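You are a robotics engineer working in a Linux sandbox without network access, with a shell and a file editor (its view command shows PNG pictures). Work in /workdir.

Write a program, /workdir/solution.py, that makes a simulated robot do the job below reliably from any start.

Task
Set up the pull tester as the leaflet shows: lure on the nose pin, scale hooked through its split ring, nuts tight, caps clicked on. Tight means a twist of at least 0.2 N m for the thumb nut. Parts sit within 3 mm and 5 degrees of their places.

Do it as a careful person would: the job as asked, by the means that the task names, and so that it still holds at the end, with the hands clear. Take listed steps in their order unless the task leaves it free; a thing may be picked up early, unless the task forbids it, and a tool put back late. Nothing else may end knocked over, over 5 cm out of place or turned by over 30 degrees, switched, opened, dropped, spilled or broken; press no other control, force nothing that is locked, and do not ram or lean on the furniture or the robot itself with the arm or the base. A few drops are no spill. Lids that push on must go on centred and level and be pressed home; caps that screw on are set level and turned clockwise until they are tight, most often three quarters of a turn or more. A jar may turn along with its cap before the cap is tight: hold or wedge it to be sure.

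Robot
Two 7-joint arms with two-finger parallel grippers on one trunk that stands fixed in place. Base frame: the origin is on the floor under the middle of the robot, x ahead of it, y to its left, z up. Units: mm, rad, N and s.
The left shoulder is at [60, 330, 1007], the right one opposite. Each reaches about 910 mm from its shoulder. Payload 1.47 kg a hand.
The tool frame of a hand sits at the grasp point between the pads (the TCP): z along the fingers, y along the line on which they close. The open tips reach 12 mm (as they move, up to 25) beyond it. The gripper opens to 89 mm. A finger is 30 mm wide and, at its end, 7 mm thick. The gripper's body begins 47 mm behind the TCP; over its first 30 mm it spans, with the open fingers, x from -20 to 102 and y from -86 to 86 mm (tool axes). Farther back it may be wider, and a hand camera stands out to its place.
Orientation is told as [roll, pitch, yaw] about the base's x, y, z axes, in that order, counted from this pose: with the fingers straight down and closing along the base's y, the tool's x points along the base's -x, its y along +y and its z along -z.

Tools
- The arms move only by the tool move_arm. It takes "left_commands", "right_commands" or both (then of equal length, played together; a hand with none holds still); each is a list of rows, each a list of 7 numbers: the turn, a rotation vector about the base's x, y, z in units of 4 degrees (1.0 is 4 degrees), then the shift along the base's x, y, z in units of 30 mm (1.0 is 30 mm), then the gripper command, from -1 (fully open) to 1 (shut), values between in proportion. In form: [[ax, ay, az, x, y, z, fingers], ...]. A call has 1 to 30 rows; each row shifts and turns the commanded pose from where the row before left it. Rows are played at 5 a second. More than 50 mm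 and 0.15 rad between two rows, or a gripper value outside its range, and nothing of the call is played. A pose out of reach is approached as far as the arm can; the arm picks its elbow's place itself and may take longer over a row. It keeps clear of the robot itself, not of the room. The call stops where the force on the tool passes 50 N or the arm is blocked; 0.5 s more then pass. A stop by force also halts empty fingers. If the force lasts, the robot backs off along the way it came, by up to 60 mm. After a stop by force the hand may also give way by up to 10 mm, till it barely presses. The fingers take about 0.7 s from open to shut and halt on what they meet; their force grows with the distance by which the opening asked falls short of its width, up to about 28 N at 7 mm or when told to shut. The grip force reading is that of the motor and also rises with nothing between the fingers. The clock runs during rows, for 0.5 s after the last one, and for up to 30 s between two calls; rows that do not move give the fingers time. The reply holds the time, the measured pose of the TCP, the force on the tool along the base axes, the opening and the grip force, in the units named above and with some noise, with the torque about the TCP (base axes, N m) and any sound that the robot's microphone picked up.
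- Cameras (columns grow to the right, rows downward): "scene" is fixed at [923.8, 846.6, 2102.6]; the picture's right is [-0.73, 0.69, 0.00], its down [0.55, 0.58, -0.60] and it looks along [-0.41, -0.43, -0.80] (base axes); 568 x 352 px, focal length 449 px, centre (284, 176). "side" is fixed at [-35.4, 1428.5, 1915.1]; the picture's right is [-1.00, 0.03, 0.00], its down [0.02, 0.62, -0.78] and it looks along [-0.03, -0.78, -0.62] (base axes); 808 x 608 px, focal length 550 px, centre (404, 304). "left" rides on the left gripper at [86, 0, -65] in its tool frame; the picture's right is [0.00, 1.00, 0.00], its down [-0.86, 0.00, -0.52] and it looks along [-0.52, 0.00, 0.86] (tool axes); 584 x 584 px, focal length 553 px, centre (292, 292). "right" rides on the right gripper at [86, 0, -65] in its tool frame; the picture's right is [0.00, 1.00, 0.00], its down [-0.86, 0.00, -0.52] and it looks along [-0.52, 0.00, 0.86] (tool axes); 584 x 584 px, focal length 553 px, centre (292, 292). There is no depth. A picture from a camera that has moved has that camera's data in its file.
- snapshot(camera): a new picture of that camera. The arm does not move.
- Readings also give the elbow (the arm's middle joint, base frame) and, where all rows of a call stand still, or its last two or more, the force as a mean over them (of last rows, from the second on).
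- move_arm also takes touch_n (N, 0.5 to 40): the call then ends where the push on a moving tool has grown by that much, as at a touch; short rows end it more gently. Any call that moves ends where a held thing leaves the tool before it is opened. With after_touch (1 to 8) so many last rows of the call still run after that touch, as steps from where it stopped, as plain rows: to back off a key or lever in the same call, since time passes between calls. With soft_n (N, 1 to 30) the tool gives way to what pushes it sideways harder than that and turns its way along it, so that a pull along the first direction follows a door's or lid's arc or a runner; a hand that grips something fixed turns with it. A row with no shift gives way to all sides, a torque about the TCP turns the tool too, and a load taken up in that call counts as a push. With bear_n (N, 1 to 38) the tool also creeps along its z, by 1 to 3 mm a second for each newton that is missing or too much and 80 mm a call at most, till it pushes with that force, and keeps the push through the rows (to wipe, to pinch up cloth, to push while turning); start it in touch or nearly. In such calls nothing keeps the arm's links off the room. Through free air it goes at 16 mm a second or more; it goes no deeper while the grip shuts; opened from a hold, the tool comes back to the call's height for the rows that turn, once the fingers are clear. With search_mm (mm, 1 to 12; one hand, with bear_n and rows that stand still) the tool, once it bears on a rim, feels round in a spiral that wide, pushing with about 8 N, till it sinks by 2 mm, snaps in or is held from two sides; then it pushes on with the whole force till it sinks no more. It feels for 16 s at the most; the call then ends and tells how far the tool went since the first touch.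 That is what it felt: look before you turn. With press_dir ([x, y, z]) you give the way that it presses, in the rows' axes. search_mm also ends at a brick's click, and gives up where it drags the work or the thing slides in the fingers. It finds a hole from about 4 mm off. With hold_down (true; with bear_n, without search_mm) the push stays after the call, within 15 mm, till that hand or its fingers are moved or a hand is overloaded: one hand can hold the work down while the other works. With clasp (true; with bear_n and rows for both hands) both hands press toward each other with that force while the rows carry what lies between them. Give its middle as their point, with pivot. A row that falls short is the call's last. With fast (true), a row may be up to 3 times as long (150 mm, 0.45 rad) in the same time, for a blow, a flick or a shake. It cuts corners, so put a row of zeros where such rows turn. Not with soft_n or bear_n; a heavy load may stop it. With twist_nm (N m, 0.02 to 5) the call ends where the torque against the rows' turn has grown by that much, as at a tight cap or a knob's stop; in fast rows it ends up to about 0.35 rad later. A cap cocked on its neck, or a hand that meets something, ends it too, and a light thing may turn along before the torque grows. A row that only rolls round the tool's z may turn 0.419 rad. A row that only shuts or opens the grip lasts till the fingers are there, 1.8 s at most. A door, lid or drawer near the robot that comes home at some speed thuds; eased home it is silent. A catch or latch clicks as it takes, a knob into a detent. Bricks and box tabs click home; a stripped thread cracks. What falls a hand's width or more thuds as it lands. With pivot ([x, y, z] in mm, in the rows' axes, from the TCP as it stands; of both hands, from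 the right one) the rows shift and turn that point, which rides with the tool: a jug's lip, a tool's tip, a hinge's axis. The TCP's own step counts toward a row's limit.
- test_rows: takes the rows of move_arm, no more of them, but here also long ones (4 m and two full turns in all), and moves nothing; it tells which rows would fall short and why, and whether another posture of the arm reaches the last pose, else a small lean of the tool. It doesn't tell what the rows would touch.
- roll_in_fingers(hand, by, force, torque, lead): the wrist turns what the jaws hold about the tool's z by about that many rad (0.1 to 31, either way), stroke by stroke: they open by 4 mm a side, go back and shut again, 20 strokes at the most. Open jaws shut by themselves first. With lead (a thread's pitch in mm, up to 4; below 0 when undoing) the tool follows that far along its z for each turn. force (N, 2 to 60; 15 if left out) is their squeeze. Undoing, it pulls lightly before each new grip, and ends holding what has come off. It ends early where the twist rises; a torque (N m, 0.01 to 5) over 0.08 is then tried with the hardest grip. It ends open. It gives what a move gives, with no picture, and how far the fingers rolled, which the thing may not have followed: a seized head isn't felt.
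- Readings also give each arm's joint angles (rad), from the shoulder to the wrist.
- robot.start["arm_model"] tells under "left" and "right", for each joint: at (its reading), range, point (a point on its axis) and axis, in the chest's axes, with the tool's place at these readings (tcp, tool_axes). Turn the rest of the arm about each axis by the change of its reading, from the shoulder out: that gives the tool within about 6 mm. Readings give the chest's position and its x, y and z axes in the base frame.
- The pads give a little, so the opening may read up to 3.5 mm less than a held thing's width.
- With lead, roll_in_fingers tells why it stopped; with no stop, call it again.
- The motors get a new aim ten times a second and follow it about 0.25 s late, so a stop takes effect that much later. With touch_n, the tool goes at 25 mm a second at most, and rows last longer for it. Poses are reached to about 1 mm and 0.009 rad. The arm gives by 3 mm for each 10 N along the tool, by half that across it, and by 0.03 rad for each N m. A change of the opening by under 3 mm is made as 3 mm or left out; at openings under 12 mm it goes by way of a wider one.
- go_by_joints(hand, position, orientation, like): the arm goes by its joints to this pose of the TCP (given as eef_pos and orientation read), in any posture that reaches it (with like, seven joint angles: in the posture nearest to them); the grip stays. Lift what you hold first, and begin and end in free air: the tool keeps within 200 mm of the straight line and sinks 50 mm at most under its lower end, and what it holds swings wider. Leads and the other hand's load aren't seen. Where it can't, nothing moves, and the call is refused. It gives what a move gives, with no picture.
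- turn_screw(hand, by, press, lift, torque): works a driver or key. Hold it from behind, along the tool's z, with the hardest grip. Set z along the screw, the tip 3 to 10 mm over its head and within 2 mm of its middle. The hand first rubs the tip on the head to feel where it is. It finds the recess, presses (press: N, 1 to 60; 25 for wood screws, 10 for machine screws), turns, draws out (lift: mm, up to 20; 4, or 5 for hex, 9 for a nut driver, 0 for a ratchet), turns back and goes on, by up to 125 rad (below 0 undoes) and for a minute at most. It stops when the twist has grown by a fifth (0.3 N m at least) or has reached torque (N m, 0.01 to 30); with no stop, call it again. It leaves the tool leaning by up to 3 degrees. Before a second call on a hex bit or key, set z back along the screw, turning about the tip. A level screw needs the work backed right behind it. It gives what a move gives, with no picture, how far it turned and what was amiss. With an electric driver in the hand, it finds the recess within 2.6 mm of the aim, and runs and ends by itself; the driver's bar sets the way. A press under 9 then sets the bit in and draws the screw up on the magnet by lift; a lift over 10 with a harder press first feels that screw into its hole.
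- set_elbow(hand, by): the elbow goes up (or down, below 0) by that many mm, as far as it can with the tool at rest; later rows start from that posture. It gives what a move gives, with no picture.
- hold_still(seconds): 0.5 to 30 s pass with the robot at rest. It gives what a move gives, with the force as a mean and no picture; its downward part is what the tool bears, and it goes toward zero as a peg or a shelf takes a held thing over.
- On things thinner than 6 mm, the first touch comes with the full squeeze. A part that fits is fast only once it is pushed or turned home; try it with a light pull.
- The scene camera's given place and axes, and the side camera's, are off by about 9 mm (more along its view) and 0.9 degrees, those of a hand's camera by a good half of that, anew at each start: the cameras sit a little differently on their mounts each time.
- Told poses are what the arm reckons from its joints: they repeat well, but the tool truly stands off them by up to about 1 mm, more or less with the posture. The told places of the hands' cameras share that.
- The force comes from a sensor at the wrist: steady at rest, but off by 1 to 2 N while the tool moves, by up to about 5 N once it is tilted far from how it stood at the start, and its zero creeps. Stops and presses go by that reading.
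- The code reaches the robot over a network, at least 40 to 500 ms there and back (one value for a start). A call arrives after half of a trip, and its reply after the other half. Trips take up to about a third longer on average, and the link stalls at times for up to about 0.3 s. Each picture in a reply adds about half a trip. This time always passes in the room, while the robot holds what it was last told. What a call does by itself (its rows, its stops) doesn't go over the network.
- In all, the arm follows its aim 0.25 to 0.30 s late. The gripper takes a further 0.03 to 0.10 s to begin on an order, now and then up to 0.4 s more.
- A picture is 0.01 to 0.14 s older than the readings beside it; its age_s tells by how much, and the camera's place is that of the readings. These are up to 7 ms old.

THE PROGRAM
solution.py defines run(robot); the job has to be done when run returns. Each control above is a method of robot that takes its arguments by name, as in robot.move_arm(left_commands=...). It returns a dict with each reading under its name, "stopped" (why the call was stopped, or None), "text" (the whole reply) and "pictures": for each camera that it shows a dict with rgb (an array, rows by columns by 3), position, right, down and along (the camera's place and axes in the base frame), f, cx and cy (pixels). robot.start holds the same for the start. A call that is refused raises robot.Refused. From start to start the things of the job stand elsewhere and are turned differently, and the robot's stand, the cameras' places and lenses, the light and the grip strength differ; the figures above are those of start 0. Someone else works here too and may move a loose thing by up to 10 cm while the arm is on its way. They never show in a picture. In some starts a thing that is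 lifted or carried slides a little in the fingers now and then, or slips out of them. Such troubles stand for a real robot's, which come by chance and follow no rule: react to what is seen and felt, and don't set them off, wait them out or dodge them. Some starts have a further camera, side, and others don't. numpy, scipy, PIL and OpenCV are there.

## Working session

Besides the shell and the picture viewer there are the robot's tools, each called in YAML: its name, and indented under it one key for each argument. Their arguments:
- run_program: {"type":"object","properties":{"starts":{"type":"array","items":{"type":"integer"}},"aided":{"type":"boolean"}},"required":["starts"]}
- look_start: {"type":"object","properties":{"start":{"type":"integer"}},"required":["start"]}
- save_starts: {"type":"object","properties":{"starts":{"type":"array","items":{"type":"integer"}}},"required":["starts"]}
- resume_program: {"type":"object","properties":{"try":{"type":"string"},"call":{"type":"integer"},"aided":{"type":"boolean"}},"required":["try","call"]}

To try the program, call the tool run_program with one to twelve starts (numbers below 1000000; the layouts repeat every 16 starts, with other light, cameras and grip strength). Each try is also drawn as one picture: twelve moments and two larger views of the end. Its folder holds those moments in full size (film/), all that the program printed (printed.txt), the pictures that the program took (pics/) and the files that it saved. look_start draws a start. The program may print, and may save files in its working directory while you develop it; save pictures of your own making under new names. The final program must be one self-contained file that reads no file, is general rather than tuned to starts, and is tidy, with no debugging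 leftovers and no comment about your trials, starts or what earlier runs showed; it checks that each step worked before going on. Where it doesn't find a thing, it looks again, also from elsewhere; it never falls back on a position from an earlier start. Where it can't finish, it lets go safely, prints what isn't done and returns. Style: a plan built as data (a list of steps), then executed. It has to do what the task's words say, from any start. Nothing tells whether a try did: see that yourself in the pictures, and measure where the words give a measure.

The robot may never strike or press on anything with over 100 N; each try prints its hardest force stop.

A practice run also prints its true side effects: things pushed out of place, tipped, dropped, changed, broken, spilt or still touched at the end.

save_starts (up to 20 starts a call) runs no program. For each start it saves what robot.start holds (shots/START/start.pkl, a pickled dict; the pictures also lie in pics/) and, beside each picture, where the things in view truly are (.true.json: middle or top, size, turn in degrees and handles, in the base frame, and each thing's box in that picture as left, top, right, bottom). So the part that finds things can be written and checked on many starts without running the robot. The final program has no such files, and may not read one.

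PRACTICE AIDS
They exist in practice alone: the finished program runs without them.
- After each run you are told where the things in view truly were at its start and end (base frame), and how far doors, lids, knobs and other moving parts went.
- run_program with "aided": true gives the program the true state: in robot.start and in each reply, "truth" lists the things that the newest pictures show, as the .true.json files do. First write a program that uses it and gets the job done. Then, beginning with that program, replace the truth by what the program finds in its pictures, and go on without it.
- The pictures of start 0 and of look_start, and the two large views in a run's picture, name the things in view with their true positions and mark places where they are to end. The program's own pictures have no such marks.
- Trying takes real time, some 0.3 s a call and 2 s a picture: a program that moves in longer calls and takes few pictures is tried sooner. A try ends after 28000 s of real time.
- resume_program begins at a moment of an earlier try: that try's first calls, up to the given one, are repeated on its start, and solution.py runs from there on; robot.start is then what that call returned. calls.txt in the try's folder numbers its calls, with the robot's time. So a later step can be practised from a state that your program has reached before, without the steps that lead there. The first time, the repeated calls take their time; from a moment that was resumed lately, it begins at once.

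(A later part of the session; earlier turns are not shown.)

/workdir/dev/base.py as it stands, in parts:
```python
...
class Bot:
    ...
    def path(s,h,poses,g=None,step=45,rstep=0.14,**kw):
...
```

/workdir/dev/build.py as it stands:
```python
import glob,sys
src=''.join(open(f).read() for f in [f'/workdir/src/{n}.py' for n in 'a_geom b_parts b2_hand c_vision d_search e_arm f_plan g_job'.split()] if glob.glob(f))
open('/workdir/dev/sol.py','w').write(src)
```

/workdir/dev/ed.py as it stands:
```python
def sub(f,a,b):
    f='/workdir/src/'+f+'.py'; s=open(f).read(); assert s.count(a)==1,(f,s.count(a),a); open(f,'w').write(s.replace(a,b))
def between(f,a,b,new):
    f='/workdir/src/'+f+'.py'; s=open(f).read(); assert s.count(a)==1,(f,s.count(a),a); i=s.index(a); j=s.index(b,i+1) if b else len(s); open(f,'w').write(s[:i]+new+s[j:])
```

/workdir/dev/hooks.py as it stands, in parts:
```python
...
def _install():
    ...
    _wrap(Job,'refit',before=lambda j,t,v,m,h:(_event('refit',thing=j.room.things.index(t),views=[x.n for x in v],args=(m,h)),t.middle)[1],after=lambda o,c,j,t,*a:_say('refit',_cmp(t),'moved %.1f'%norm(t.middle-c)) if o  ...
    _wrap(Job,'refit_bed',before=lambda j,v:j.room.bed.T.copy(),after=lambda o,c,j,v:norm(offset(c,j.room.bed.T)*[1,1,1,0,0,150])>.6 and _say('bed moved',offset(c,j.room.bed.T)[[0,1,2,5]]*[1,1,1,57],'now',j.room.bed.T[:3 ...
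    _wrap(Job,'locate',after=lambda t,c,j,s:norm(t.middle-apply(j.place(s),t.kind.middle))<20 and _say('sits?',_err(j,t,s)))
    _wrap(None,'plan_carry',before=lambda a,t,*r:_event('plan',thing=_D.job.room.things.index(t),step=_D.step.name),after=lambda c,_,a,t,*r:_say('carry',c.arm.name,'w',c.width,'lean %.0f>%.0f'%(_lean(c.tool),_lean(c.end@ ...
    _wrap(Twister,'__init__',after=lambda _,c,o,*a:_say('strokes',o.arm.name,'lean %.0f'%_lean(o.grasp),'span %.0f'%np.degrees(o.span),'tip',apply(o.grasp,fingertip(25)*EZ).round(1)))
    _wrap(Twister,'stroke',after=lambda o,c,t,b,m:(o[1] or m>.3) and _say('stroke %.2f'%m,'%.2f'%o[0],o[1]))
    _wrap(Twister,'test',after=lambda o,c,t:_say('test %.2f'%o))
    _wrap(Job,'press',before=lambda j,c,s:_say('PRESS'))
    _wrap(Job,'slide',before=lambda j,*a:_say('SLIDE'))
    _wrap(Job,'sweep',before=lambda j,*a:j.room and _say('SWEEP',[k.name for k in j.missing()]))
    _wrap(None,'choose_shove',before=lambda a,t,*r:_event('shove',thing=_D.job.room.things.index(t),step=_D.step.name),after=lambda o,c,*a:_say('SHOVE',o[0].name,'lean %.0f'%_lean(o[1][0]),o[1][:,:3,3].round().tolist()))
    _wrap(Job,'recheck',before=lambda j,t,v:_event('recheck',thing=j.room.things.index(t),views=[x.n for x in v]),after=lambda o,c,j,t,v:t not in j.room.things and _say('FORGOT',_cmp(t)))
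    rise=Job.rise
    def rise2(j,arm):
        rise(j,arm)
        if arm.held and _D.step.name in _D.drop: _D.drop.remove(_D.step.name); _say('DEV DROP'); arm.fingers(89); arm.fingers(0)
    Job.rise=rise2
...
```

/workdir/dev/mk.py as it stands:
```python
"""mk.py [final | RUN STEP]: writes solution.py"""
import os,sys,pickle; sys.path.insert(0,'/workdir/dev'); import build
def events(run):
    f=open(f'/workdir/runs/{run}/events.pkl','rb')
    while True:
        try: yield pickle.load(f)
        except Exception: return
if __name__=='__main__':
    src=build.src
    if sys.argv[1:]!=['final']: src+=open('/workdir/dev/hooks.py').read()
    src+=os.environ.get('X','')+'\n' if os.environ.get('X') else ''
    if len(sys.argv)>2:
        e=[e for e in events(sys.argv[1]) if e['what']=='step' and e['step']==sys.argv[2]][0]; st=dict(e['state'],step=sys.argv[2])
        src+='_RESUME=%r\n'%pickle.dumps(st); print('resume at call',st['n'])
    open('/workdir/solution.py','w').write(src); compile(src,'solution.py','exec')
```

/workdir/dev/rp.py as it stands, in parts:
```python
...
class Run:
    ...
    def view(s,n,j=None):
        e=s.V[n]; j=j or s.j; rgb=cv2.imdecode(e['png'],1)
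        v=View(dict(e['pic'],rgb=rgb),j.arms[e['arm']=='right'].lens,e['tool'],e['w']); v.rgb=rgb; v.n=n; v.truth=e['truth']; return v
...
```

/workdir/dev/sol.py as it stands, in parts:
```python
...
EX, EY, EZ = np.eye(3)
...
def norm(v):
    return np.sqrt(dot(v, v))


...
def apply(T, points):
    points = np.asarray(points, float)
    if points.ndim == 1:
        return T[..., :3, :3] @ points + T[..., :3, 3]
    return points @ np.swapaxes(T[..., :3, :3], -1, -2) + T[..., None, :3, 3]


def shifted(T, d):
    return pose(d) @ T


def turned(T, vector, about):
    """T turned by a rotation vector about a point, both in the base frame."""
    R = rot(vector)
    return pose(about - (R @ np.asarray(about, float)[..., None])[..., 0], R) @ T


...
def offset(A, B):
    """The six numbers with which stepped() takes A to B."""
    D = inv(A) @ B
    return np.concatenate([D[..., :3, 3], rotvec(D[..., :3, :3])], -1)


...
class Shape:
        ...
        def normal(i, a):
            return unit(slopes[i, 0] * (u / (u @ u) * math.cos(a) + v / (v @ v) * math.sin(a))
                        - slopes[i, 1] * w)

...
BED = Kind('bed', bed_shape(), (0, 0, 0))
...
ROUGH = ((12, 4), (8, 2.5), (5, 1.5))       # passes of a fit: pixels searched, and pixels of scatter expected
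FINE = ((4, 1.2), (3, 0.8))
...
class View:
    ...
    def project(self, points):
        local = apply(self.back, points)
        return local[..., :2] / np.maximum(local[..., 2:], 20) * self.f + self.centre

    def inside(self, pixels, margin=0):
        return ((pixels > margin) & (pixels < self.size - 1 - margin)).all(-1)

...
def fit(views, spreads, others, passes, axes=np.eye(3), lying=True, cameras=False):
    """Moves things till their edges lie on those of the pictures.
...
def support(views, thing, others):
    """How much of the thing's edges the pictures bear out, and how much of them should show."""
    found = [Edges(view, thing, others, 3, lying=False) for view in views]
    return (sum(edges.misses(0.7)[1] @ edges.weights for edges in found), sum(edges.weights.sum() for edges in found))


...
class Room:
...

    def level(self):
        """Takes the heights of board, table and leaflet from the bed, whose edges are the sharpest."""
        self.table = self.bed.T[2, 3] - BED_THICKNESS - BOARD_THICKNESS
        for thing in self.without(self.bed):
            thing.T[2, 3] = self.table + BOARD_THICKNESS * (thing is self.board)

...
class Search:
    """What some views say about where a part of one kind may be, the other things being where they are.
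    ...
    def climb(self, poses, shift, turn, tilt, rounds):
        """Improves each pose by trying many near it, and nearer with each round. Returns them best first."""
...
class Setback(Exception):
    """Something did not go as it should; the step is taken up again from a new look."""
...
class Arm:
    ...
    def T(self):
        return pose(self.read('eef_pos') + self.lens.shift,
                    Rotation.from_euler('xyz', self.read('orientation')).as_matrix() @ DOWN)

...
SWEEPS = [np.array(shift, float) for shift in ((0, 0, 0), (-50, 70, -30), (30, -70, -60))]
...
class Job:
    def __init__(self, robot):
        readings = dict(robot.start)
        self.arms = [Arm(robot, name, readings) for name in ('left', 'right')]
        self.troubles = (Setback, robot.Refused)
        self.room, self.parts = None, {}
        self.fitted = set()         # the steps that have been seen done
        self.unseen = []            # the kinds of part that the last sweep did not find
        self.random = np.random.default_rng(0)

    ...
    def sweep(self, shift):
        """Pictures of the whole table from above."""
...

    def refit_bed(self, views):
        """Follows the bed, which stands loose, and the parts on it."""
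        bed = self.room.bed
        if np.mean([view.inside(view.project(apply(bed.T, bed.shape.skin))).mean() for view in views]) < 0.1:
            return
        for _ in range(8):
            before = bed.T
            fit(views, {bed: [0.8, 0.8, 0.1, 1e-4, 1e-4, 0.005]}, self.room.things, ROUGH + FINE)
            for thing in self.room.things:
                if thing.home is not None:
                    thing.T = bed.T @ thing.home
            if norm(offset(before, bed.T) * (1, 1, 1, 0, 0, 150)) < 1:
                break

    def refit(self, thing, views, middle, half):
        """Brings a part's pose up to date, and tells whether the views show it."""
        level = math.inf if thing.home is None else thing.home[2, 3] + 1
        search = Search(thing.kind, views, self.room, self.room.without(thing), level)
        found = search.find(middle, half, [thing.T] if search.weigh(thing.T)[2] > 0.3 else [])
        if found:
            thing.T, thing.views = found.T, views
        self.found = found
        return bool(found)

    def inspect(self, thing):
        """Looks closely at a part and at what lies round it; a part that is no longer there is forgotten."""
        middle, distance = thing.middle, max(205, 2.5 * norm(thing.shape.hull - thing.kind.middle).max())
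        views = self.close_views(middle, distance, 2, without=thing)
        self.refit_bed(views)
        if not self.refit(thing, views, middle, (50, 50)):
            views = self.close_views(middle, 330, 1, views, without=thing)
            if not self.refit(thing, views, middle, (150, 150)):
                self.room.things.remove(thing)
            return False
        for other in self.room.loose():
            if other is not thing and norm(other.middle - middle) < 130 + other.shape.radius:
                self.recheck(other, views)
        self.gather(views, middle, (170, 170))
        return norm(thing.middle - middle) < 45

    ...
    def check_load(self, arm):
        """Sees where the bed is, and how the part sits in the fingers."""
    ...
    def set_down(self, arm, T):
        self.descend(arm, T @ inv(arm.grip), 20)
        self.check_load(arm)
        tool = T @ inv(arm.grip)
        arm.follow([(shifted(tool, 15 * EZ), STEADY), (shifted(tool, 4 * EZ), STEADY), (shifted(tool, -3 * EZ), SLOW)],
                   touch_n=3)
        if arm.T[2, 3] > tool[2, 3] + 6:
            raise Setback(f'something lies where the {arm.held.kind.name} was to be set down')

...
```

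```bash
cd /workdir/dev; cat > /tmp/e2.py <<'EOF'
import sys; sys.path.insert(0,'/workdir/dev')
from ed import *
between('g_job',"    def refit_bed(self, views):","    def refit(self",'''    def refit_bed(self, views):
        """Follows the bed, which stands loose, and the parts on it."""
        bed = self.room.bed
        if np.mean([view.inside(view.project(apply(bed.T, bed.shape.skin))).mean() for view in views]) < 0.1:
            return
        for _ in range(8):
            before = bed.T
            fit(views, {bed: [0.8, 0.8, 0.1, 1e-4, 1e-4, 0.005]}, self.room.things, ROUGH + FINE)
            self.room.move_bed(bed.T)
            if norm(offset(before, bed.T) * (1, 1, 1, 0, 0, 150)) < 1:
                break
        borne, due = support(views, bed, self.room.things)
        self.bed_lost |= borne < 0.37 * due - 15

    def find_bed(self):
        """Seeks the bed anew, round the place where it was."""
        views, room = self.sweep(SWEEPS[0]), self.room
        starts = shifted(room.bed.T, [(x, y, 0) for x, y in itertools.product((-60, 0, 60), repeat=2)])
        found = Search(BED, views, room, [room.board]).climb(starts, 20, 0.1, 0, 12)[0]
        room.move_bed(shifted(found, (room.bed.T - found)[2, 3] * EZ))
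        self.refit_bed(views)
        self.bed_lost = False

''')
sub('d_search',"    def level(self):",'''    def move_bed(self, T):
        self.bed.T = T
        for thing in self.things:
            if thing.home is not None:
                thing.T = T @ thing.home

    def level(self):''')
sub('g_job',"        self.unseen = []   ","        self.bed_lost = False       # whether a view has not shown the bed where it was taken to be\n        self.unseen = []   ")
sub('g_job',"""        self.refit_bed(views)
        if not self.refit(thing""","""        self.refit_bed(views)
        if self.bed_lost:
            self.find_bed()
        if not self.refit(thing""")
sub('g_job',"""            self.check_load(arm)
            aside =""","""            self.check_load(arm)
            if self.bed_lost:
                raise Setback('the bed is no longer where it was')
            aside =""")
EOF
python3 /tmp/e2.py; sed -i "s/^    _wrap(Job,'slide',/    _wrap(Job,'find_bed',before=lambda j:_say('FIND BED'),after=lambda o,c,j:_say('bed now',_cmp(j.room.bed)))\n    _wrap(Job,'slide',/" hooks.py; python3 build.py; grep -n SWEEP ../runs/014*/mylog.txt | cut -c1-120;  ./x 560 <<'EOF'
import time
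rng=np.random.default_rng(0)
for run in ['014_start39','014_start35','014_start46','014_start34']:
    r=Run(run)
    G=[e for e in r.E if e['what']=='gather' and len(e['views'])>=6]
    for e in [G[0],G[-1]]:
        for k in range(3):
            j=r.job(e); V=[r.view(n) for n in e['views']]; D.truth=sum([v.truth for v in V],[])
            T0=j.room.bed.T.copy(); a=rng.random()*6.28; d=rng.choice([25,60,100])
            j.room.move_bed(turned(shifted(T0,d*np.array([np.cos(a),np.sin(a),0])),rng.normal()*.08*EZ,T0[:3,3]))
            j.refit_bed(V); lost=j.bed_lost
            j.sweep=lambda s:V; t=time.time(); j.find_bed()
            print(run,e['state']['n'],d,lost,cmp(j.room.bed),'%.1fs'%(time.time()-t))
EOF
```

```text
../runs/014_start46/mylog.txt:15:54 102s 52c  SWEEP ['pivot cap']
../runs/014_start46/mylog.txt:38:146 315s 83c  SWEEP ['pivot cap']
../runs/014_start46/mylog.txt:97:469 1046s 179c  SWEEP ['pivot cap']
../runs/014_start46/mylog.txt:98:497 1097s 192c  SWEEP ['pivot cap']
../runs/014_start46/mylog.txt:111:586 1313s 257c  SWEEP ['pivot cap']
../runs/014_start46/mylog.txt:115:621 1378s 270c  SWEEP ['pivot cap']
../runs/014_start46/mylog.txt:123:673 1480s 296c  SWEEP ['pivot cap']
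../runs/014_start46/mylog.txt:163:843 1886s 394c  SWEEP ['pivot cap']
014_start39 54 60 True bed at [705.1  43.1 781.7] tilt 0.0 /0 err [ 0.1  0.1 -0.3] dyaw 0 3.0s
014_start39 54 25 True bed at [705.1  43.1 781.8] tilt 0.0 /0 err [ 0.1  0.1 -0.2] dyaw 0 3.3s
014_start39 54 60 True bed at [705.1  43.1 781.8] tilt 0.0 /0 err [ 0.1  0.1 -0.2] dyaw 0 3.7s
014_start39 54 60 True bed at [705.1  43.1 781.8] tilt 0.0 /0 err [ 0.1  0.1 -0.2] dyaw 0 3.4s
014_start39 54 100 True bed at [705.1  43.1 781.9] tilt 0.0 /0 err [ 0.1  0.1 -0.1] dyaw 0 2.4s
014_start39 54 25 True bed at [705.1  43.1 781.9] tilt 0.0 /0 err [ 0.1  0.1 -0.1] dyaw 0 3.3s
014_start35 54 25 True bed at [755.4  -6.7 782.2] tilt 0.0 /0 err [0.4 0.3 0.2] dyaw 0 2.3s
014_start35 54 100 True bed at [755.3  -6.7 782.3] tilt 0.0 /0 err [0.3 0.3 0.3] dyaw 0 3.9s
014_start35 54 25 True bed at [755.3  -6.7 782.4] tilt 0.0 /0 err [0.3 0.3 0.4] dyaw 0 3.8s
014_start35 54 25 True bed at [755.3  -6.7 782.4] tilt 0.0 /0 err [0.3 0.3 0.4] dyaw 0 2.4s
014_start35 54 60 True bed at [755.3  -6.7 782.4] tilt 0.0 /0 err [0.3 0.3 0.4] dyaw 0 2.4s
014_start35 54 100 True bed at [755.4  -6.7 782.2] tilt 0.0 /0 err [0.4 0.3 0.2] dyaw 0 2.7s
014_start46 54 100 True bed at [704.9  43.8 782.4] tilt 0.0 /0 err [-0.1  0.8  0.4] dyaw 0 2.8s
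014_start46 54 60 True bed at [704.9  43.8 782.5] tilt 0.0 /0 err [-0.1  0.8  0.5] dyaw 0 2.6s
014_start46 54 60 True bed at [704.9  43.8 782.5] tilt 0.0 /0 err [-0.1  0.8  0.5] dyaw 0 2.2s
014_start46 872 60 True bed at [704.7  43.6 782.7] tilt 0.0 /0 err [-0.3  0.6  0.7] dyaw 0 3.8s
014_start46 872 25 True bed at [704.7  43.6 782.7] tilt 0.0 /0 err [-0.3  0.6  0.7] dyaw 0 3.6s
014_start46 872 25 True bed at [704.8  43.6 782.6] tilt 0.0 /0 err [-0.2  0.6  0.6] dyaw 0 3.8s
014_start34 54 25 True bed at [754.7  93.3 781.7] tilt 0.0 /0 err [-0.3  0.3 -0.3] dyaw -0 2.2s
014_start34 54 25 True bed at [754.7  93.3 781.8] tilt 0.0 /0 err [-0.3  0.3 -0.2] dyaw -0 2.4s
014_start34 54 25 True bed at [754.7  93.3 781.8] tilt 0.0 /0 err [-0.3  0.3 -0.2] dyaw -0 2.3s
014_start34 54 25 True bed at [754.7  93.3 781.7] tilt 0.0 /0 err [-0.3  0.3 -0.3] dyaw -0 3.0s
014_start34 54 100 True bed at [754.7  93.3 781.7] tilt 0.0 /0 err [-0.3  0.3 -0.3] dyaw -0 2.5s
014_start34 54 60 True bed at [754.7  93.3 781.7] tilt 0.0 /0 err [-0.3  0.3 -0.3] dyaw -0 2.6s
```

```bash
cd /workdir; X="_MAXT=2800; _MAXREAL=6000; _MAXSB=6" python3 dev/mk.py; rm -rf data/src_015; cp -r src data/src_015; free -m; df -h /workdir | tail -1
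```

```text
               total        used        free      shared  buff/cache   available
Mem:            3984         358        3252          13         604        3626
Swap:              0           0           0
/dev/vda        252G  4.8G   77G   6% /
```

run_program:
  starts: [22,26,31,48,37,40,44,45]
  aided: true

```text
start 22: the program ran to its end; ended at 1268 s after 734 calls; force stops 0; side effects: none; picture: runs/015_start22/film.png
truly, at the start (base frame, mm): lure cradle middle [705.0, 225.0, 758.0], turned -90.0 degrees; striped pike lure middle [540.0, 39.0, 759.0], turned 6.0 degrees; clamp bridge middle [592.0, 157.0, 763.0], turned -61.0 degrees; pull lever middle [493.0, -318.0, 766.0], turned 159.0 degrees; brass spring scale middle [767.0, -386.0, 761.0], turned -48.0 degrees; grooved guard post middle [575.0, -60.0, 780.0], turned -90.0 degrees; grooved guard post middle [499.0, -83.0, 770.0], turned 17.0 degrees; amber guard middle [570.0, -205.0, 781.0], turned -90.0 degrees; thumb nut middle [527.0, 95.0, 757.0], turned -174.0 degrees; thumb nut middle [493.0, -15.0, 747.0], turned -57.0 degrees; pivot cap middle [624.0, -246.0, 758.0], turned -129.0 degrees; peg cap middle [657.0, -454.0, 748.0], turned -171.0 degrees; tester board middle [645.0, -80.0, 751.0], turned -90.0 degrees; pull tester bed middle [705.0, -57.0, 782.0], turned -90.0 degrees
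truly, at the end (base frame, mm): lure cradle middle [705.0, 51.0, 772.0], turned -91.0 degrees; striped pike lure middle [706.0, 48.0, 785.0], turned -90.0 degrees; clamp bridge middle [706.0, 51.0, 789.0], turned -90.0 degrees; pull lever middle [679.0, -186.0, 785.0], turned -90.0 degrees; brass spring scale middle [706.0, -102.0, 788.0], turned -90.0 degrees; grooved guard post middle [669.0, 3.0, 794.0], turned -90.0 degrees; grooved guard post middle [670.0, -72.0, 794.0], turned 90.0 degrees; amber guard middle [670.0, -34.0, 809.0], turned 91.0 degrees; thumb nut middle [738.0, 51.0, 809.0], turned -130.0 degrees; thumb nut middle [674.0, 51.0, 809.0], turned -2.0 degrees; pivot cap middle [735.0, -186.0, 785.0], turned 41.0 degrees; peg cap middle [706.0, -186.0, 804.0], turned 23.0 degrees
guard: the guard does not go into its place
The pull tester is set up.

start 26: the program ran to its end; ended at 1380 s after 773 calls; force stops 0; side effects: none; picture: runs/015_start26/film.png
truly, at the start (base frame, mm): lure cradle middle [705.0, 125.0, 758.0], turned -90.0 degrees; striped pike lure middle [600.0, -38.0, 759.0], turned -90.0 degrees; clamp bridge middle [478.0, 110.0, 753.0], turned -166.0 degrees; pull lever middle [479.0, -226.0, 761.0], turned -151.0 degrees; brass spring scale middle [809.0, -500.0, 748.0], turned 113.0 degrees; grooved guard post middle [575.0, -160.0, 780.0], turned -90.0 degrees; grooved guard post middle [559.0, -70.0, 780.0], turned -143.0 degrees; amber guard middle [570.0, -305.0, 781.0], turned -90.0 degrees; thumb nut middle [591.0, 212.0, 747.0], turned -46.0 degrees; thumb nut middle [753.0, 59.0, 757.0], turned 105.0 degrees; pivot cap middle [546.0, -456.0, 758.0], turned 14.0 degrees; peg cap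 middle [635.0, -457.0, 758.0], turned 49.0 degrees; tester board middle [645.0, -180.0, 751.0], turned -90.0 degrees
truly, at the end (base frame, mm): lure cradle middle [705.0, -49.0, 772.0], turned -90.0 degrees; striped pike lure middle [705.0, -52.0, 785.0], turned -90.0 degrees; clamp bridge middle [706.0, -49.0, 789.0], turned -90.0 degrees; pull lever middle [679.0, -286.0, 785.0], turned -90.0 degrees; brass spring scale middle [706.0, -202.0, 788.0], turned -90.0 degrees; grooved guard post middle [669.0, -97.0, 794.0], turned -90.0 degrees; grooved guard post middle [669.0, -171.0, 794.0], turned 90.0 degrees; amber guard middle [669.0, -135.0, 809.0], turned -90.0 degrees; thumb nut middle [673.0, -49.0, 809.0], turned -177.0 degrees; thumb nut middle [737.0, -49.0, 809.0], turned 115.0 degrees; pivot cap middle [735.0, -286.0, 785.0], turned -44.0 degrees; peg cap middle [706.0, -286.0, 804.0], turned 111.0 degrees
guard: the guard does not go into its place
guard: the guard slipped out of the fingers
The pull tester is set up.

start 31: the program ran to its end; ended at 1722 s after 829 calls; force stops 0; side effects: none; picture: runs/015_start31/film.png
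truly, at the start (base frame, mm): lure cradle middle [755.0, 375.0, 758.0], turned -90.0 degrees; striped pike lure middle [650.0, 212.0, 759.0], turned -90.0 degrees; clamp bridge middle [604.0, 223.0, 763.0], turned -174.0 degrees; pull lever middle [710.0, -176.0, 771.0], turned 0.0 degrees; brass spring scale middle [790.0, -243.0, 764.0], turned 93.0 degrees; grooved guard post middle [625.0, 90.0, 780.0], turned -90.0 degrees; grooved guard post middle [675.0, 39.0, 780.0], turned -142.0 degrees; amber guard middle [620.0, -55.0, 781.0], turned -90.0 degrees; thumb nut middle [526.0, 151.0, 747.0], turned -173.0 degrees; thumb nut middle [635.0, 450.0, 747.0], turned -63.0 degrees; pivot cap middle [638.0, -273.0, 758.0], turned -44.0 degrees; peg cap middle [533.0, 60.0, 748.0], turned 92.0 degrees; tester board middle [695.0, 70.0, 751.0], turned -90.0 degrees; pull tester bed middle [755.0, 93.0, 782.0], turned -90.0 degrees
truly, at the end (base frame, mm): lure cradle middle [753.0, 200.0, 772.0], turned -90.0 degrees; striped pike lure middle [754.0, 197.0, 785.0], turned -90.0 degrees; clamp bridge middle [753.0, 201.0, 789.0], turned 90.0 degrees; pull lever middle [728.0, -39.0, 785.0], turned -88.0 degrees; brass spring scale middle [754.0, 47.0, 788.0], turned -90.0 degrees; grooved guard post middle [717.0, 152.0, 794.0], turned -90.0 degrees; grooved guard post middle [718.0, 77.0, 794.0], turned 90.0 degrees; amber guard middle [718.0, 114.0, 809.0], turned -89.0 degrees; thumb nut middle [785.0, 200.0, 809.0], turned -124.0 degrees; thumb nut middle [721.0, 200.0, 809.0], turned 12.0 degrees; pivot cap middle [785.0, -37.0, 785.0], turned 15.0 degrees; peg cap middle [754.0, -38.0, 803.0], turned -142.0 degrees
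cradle: the cradle slipped out of the fingers
lure: the fingers did not get round the lure
lure: no grasp fits the lure where it lies
guard: the guard does not go into its place
The pull tester is set up.

start 48: the program ran to its end; ended at 1269 s after 656 calls; force stops 0; side effects: none; picture: runs/015_start48/film.png
truly, at the start (base frame, mm): lure cradle middle [755.0, 275.0, 758.0], turned -90.0 degrees; striped pike lure middle [576.0, 291.0, 759.0], turned -139.0 degrees; clamp bridge middle [595.0, 165.0, 763.0], turned 72.0 degrees; pull lever middle [559.0, -9.0, 767.0], turned -166.0 degrees; brass spring scale middle [710.0, -352.0, 757.0], turned -85.0 degrees; grooved guard post middle [625.0, -10.0, 780.0], turned -90.0 degrees; grooved guard post middle [675.0, -161.0, 780.0], turned -85.0 degrees; amber guard middle [620.0, -155.0, 781.0], turned -90.0 degrees; thumb nut middle [663.0, 309.0, 757.0], turned -102.0 degrees; thumb nut middle [739.0, 356.0, 747.0], turned 77.0 degrees; peg cap middle [585.0, -317.0, 758.0], turned 163.0 degrees; tester board middle [695.0, -30.0, 751.0], turned -90.0 degrees; pull tester bed middle [755.0, -7.0, 782.0], turned -90.0 degrees
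truly, at the end (base frame, mm): lure cradle middle [755.0, 100.0, 772.0], turned -90.0 degrees; striped pike lure middle [755.0, 97.0, 785.0], turned -89.0 degrees; clamp bridge middle [756.0, 100.0, 789.0], turned 90.0 degrees; pull lever middle [729.0, -137.0, 785.0], turned -90.0 degrees; brass spring scale middle [756.0, -53.0, 788.0], turned -90.0 degrees; grooved guard post middle [719.0, 52.0, 794.0], turned -90.0 degrees; grooved guard post middle [720.0, -22.0, 794.0], turned 90.0 degrees; amber guard middle [720.0, 15.0, 809.0], turned -90.0 degrees; thumb nut middle [787.0, 100.0, 809.0], turned -82.0 degrees; thumb nut middle [723.0, 100.0, 809.0], turned -58.0 degrees; pivot cap middle [785.0, -137.0, 785.0], turned -3.0 degrees; peg cap middle [756.0, -136.0, 806.0], turned 155.0 degrees
The pull tester is set up.

start 37: the program ran to its end; ended at 1106 s after 660 calls; force stops 0; side effects: none; picture: runs/015_start37/film.png
truly, at the start (base frame, mm): lure cradle middle [705.0, 375.0, 758.0], turned -90.0 degrees; striped pike lure middle [600.0, 212.0, 759.0], turned -90.0 degrees; clamp bridge middle [690.0, 306.0, 763.0], turned -90.0 degrees; pull lever middle [660.0, -176.0, 771.0], turned 0.0 degrees; brass spring scale middle [667.0, -309.0, 754.0], turned 7.0 degrees; grooved guard post middle [575.0, 90.0, 780.0], turned -90.0 degrees; grooved guard post middle [499.0, 28.0, 770.0], turned -18.0 degrees; amber guard middle [570.0, -55.0, 781.0], turned -90.0 degrees; thumb nut middle [621.0, 347.0, 757.0], turned -103.0 degrees; thumb nut middle [546.0, 250.0, 757.0], turned -123.0 degrees; pivot cap middle [787.0, -188.0, 748.0], turned -96.0 degrees; peg cap middle [489.0, -91.0, 748.0], turned -130.0 degrees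; tester board middle [645.0, 70.0, 751.0], turned -90.0 degrees; pull tester bed middle [705.0, 93.0, 782.0], turned -90.0 degrees
truly, at the end (base frame, mm): lure cradle middle [706.0, 201.0, 772.0], turned -90.0 degrees; striped pike lure middle [706.0, 197.0, 785.0], turned -89.0 degrees; clamp bridge middle [705.0, 200.0, 789.0], turned -90.0 degrees; pull lever middle [679.0, -37.0, 785.0], turned -90.0 degrees; brass spring scale middle [706.0, 46.0, 788.0], turned -90.0 degrees; grooved guard post middle [669.0, 152.0, 794.0], turned -89.0 degrees; grooved guard post middle [669.0, 78.0, 794.0], turned 90.0 degrees; amber guard middle [669.0, 116.0, 809.0], turned 91.0 degrees; thumb nut middle [737.0, 200.0, 809.0], turned -100.0 degrees; thumb nut middle [673.0, 200.0, 809.0], turned -72.0 degrees; pivot cap middle [735.0, -37.0, 785.0], turned -112.0 degrees; peg cap middle [706.0, -37.0, 804.0], turned 142.0 degrees
The pull tester is set up.

start 40: the program ran to its end; ended at 1244 s after 725 calls; force stops 0; side effects: none; picture: runs/015_start40/film.png
truly, at the start (base frame, mm): lure cradle middle [705.0, 325.0, 758.0], turned -90.0 degrees; striped pike lure middle [620.0, 143.0, 759.0], turned -95.0 degrees; clamp bridge middle [648.0, 462.0, 753.0], turned -95.0 degrees; pull lever middle [660.0, -227.0, 771.0], turned 0.0 degrees; brass spring scale middle [730.0, -236.0, 766.0], turned -90.0 degrees; grooved guard post middle [575.0, 40.0, 780.0], turned -90.0 degrees; grooved guard post middle [671.0, -329.0, 780.0], turned -172.0 degrees; amber guard middle [570.0, -105.0, 781.0], turned -90.0 degrees; thumb nut middle [493.0, 78.0, 747.0], turned 56.0 degrees; thumb nut middle [572.0, 337.0, 757.0], turned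 -61.0 degrees; peg cap middle [514.0, 35.0, 748.0], turned 136.0 degrees; tester board middle [645.0, 20.0, 751.0], turned -90.0 degrees; pull tester bed middle [705.0, 43.0, 782.0], turned -90.0 degrees
truly, at the end (base frame, mm): lure cradle middle [705.0, 150.0, 772.0], turned -90.0 degrees; striped pike lure middle [706.0, 146.0, 785.0], turned -90.0 degrees; clamp bridge middle [706.0, 150.0, 789.0], turned -91.0 degrees; pull lever middle [678.0, -87.0, 785.0], turned -90.0 degrees; brass spring scale middle [705.0, -4.0, 788.0], turned -90.0 degrees; grooved guard post middle [669.0, 102.0, 794.0], turned -90.0 degrees; grooved guard post middle [669.0, 28.0, 794.0], turned 90.0 degrees; amber guard middle [669.0, 65.0, 809.0], turned -90.0 degrees; thumb nut middle [673.0, 150.0, 809.0], turned 45.0 degrees; thumb nut middle [737.0, 150.0, 809.0], turned -30.0 degrees; pivot cap middle [735.0, -87.0, 785.0], turned 105.0 degrees; peg cap middle [705.0, -87.0, 804.0], turned -149.0 degrees
lure: the hand met something on its way
lure: the lure slipped out of the fingers
far nut: the thumb nut slipped out of the fingers
guard: the guard slipped out of the fingers
The pull tester is set up.

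start 44: the program ran to its end; ended at 1709 s after 840 calls; force stops 0; side effects: none; picture: runs/015_start44/film.png
truly, at the start (base frame, mm): lure cradle middle [755.0, 425.0, 758.0], turned -90.0 degrees; striped pike lure middle [594.0, 281.0, 759.0], turned 58.0 degrees; clamp bridge middle [649.0, 468.0, 760.0], turned 164.0 degrees; pull lever middle [698.0, -124.0, 771.0], turned -25.0 degrees; brass spring scale middle [821.0, -218.0, 761.0], turned 124.0 degrees; grooved guard post middle [625.0, 140.0, 780.0], turned -90.0 degrees; grooved guard post middle [555.0, -264.0, 748.0], turned 37.0 degrees; amber guard middle [620.0, -5.0, 781.0], turned -90.0 degrees; thumb nut middle [560.0, 116.0, 747.0], turned -47.0 degrees; thumb nut middle [558.0, 445.0, 747.0], turned 137.0 degrees; pivot cap middle [666.0, 162.0, 758.0], turned -84.0 degrees; peg cap middle [531.0, 20.0, 748.0], turned 45.0 degrees; tester board middle [695.0, 120.0, 751.0], turned -90.0 degrees
truly, at the end (base frame, mm): lure cradle middle [755.0, 250.0, 772.0], turned -90.0 degrees; striped pike lure middle [756.0, 246.0, 785.0], turned -89.0 degrees; clamp bridge middle [756.0, 250.0, 789.0], turned 90.0 degrees; pull lever middle [729.0, 12.0, 785.0], turned -89.0 degrees; brass spring scale middle [756.0, 96.0, 788.0], turned -91.0 degrees; grooved guard post middle [720.0, 202.0, 794.0], turned -90.0 degrees; grooved guard post middle [720.0, 128.0, 794.0], turned 89.0 degrees; amber guard middle [638.0, 92.0, 752.0], turned -42.0 degrees; thumb nut middle [788.0, 250.0, 809.0], turned 148.0 degrees; thumb nut middle [724.0, 250.0, 809.0], turned 11.0 degrees; pivot cap middle [786.0, 13.0, 785.0], turned 0.0 degrees; peg cap middle [755.0,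 12.0, 804.0], turned 117.0 degrees
bridge: the bridge slipped out of the fingers
peg cap: the peg cap is no longer where it was
guard: the arm was stopped on its way
guard: no grasp fits the guard where it lies
guard: no grasp fits the guard where it lies
guard: the guard can be neither gripped nor pushed free
guard: no grasp fits the guard where it lies
guard: no grasp fits the guard where it lies
The pull tester is set up.

start 45: the program ran to its end; ended at 1449 s after 693 calls; force stops 0; side effects: none; picture: runs/015_start45/film.png
truly, at the start (base frame, mm): lure cradle middle [705.0, 225.0, 758.0], turned -90.0 degrees; striped pike lure middle [496.0, 43.0, 752.0], turned -17.0 degrees; clamp bridge middle [690.0, 156.0, 763.0], turned -90.0 degrees; pull lever middle [625.0, -323.0, 771.0], turned 50.0 degrees; brass spring scale middle [654.0, -445.0, 751.0], turned 178.0 degrees; grooved guard post middle [575.0, -60.0, 780.0], turned -90.0 degrees; grooved guard post middle [600.0, -167.0, 780.0], turned 33.0 degrees; amber guard middle [570.0, -205.0, 781.0], turned -90.0 degrees; thumb nut middle [517.0, -51.0, 751.0], turned -101.0 degrees; thumb nut middle [555.0, 260.0, 757.0], turned -77.0 degrees; pivot cap middle [511.0, -172.0, 749.0], turned 92.0 degrees; peg cap middle [793.0, -394.0, 748.0], turned 52.0 degrees; tester board middle [645.0, -80.0, 751.0], turned -90.0 degrees; pull tester bed middle [705.0, -57.0, 782.0], turned -90.0 degrees
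truly, at the end (base frame, mm): lure cradle middle [706.0, 50.0, 772.0], turned -90.0 degrees; striped pike lure middle [706.0, 48.0, 785.0], turned -90.0 degrees; clamp bridge middle [706.0, 51.0, 789.0], turned -90.0 degrees; pull lever middle [679.0, -187.0, 785.0], turned -89.0 degrees; brass spring scale middle [706.0, -103.0, 788.0], turned -90.0 degrees; grooved guard post middle [669.0, 3.0, 794.0], turned -89.0 degrees; grooved guard post middle [670.0, -71.0, 794.0], turned 90.0 degrees; amber guard middle [670.0, -34.0, 809.0], turned 91.0 degrees; thumb nut middle [737.0, 51.0, 809.0], turned 79.0 degrees; thumb nut middle [673.0, 51.0, 809.0], turned -118.0 degrees; pivot cap middle [735.0, -186.0, 785.0], turned 70.0 degrees; peg cap middle [706.0, -186.0, 804.0], turned 144.0 degrees
The pull tester is set up.
```

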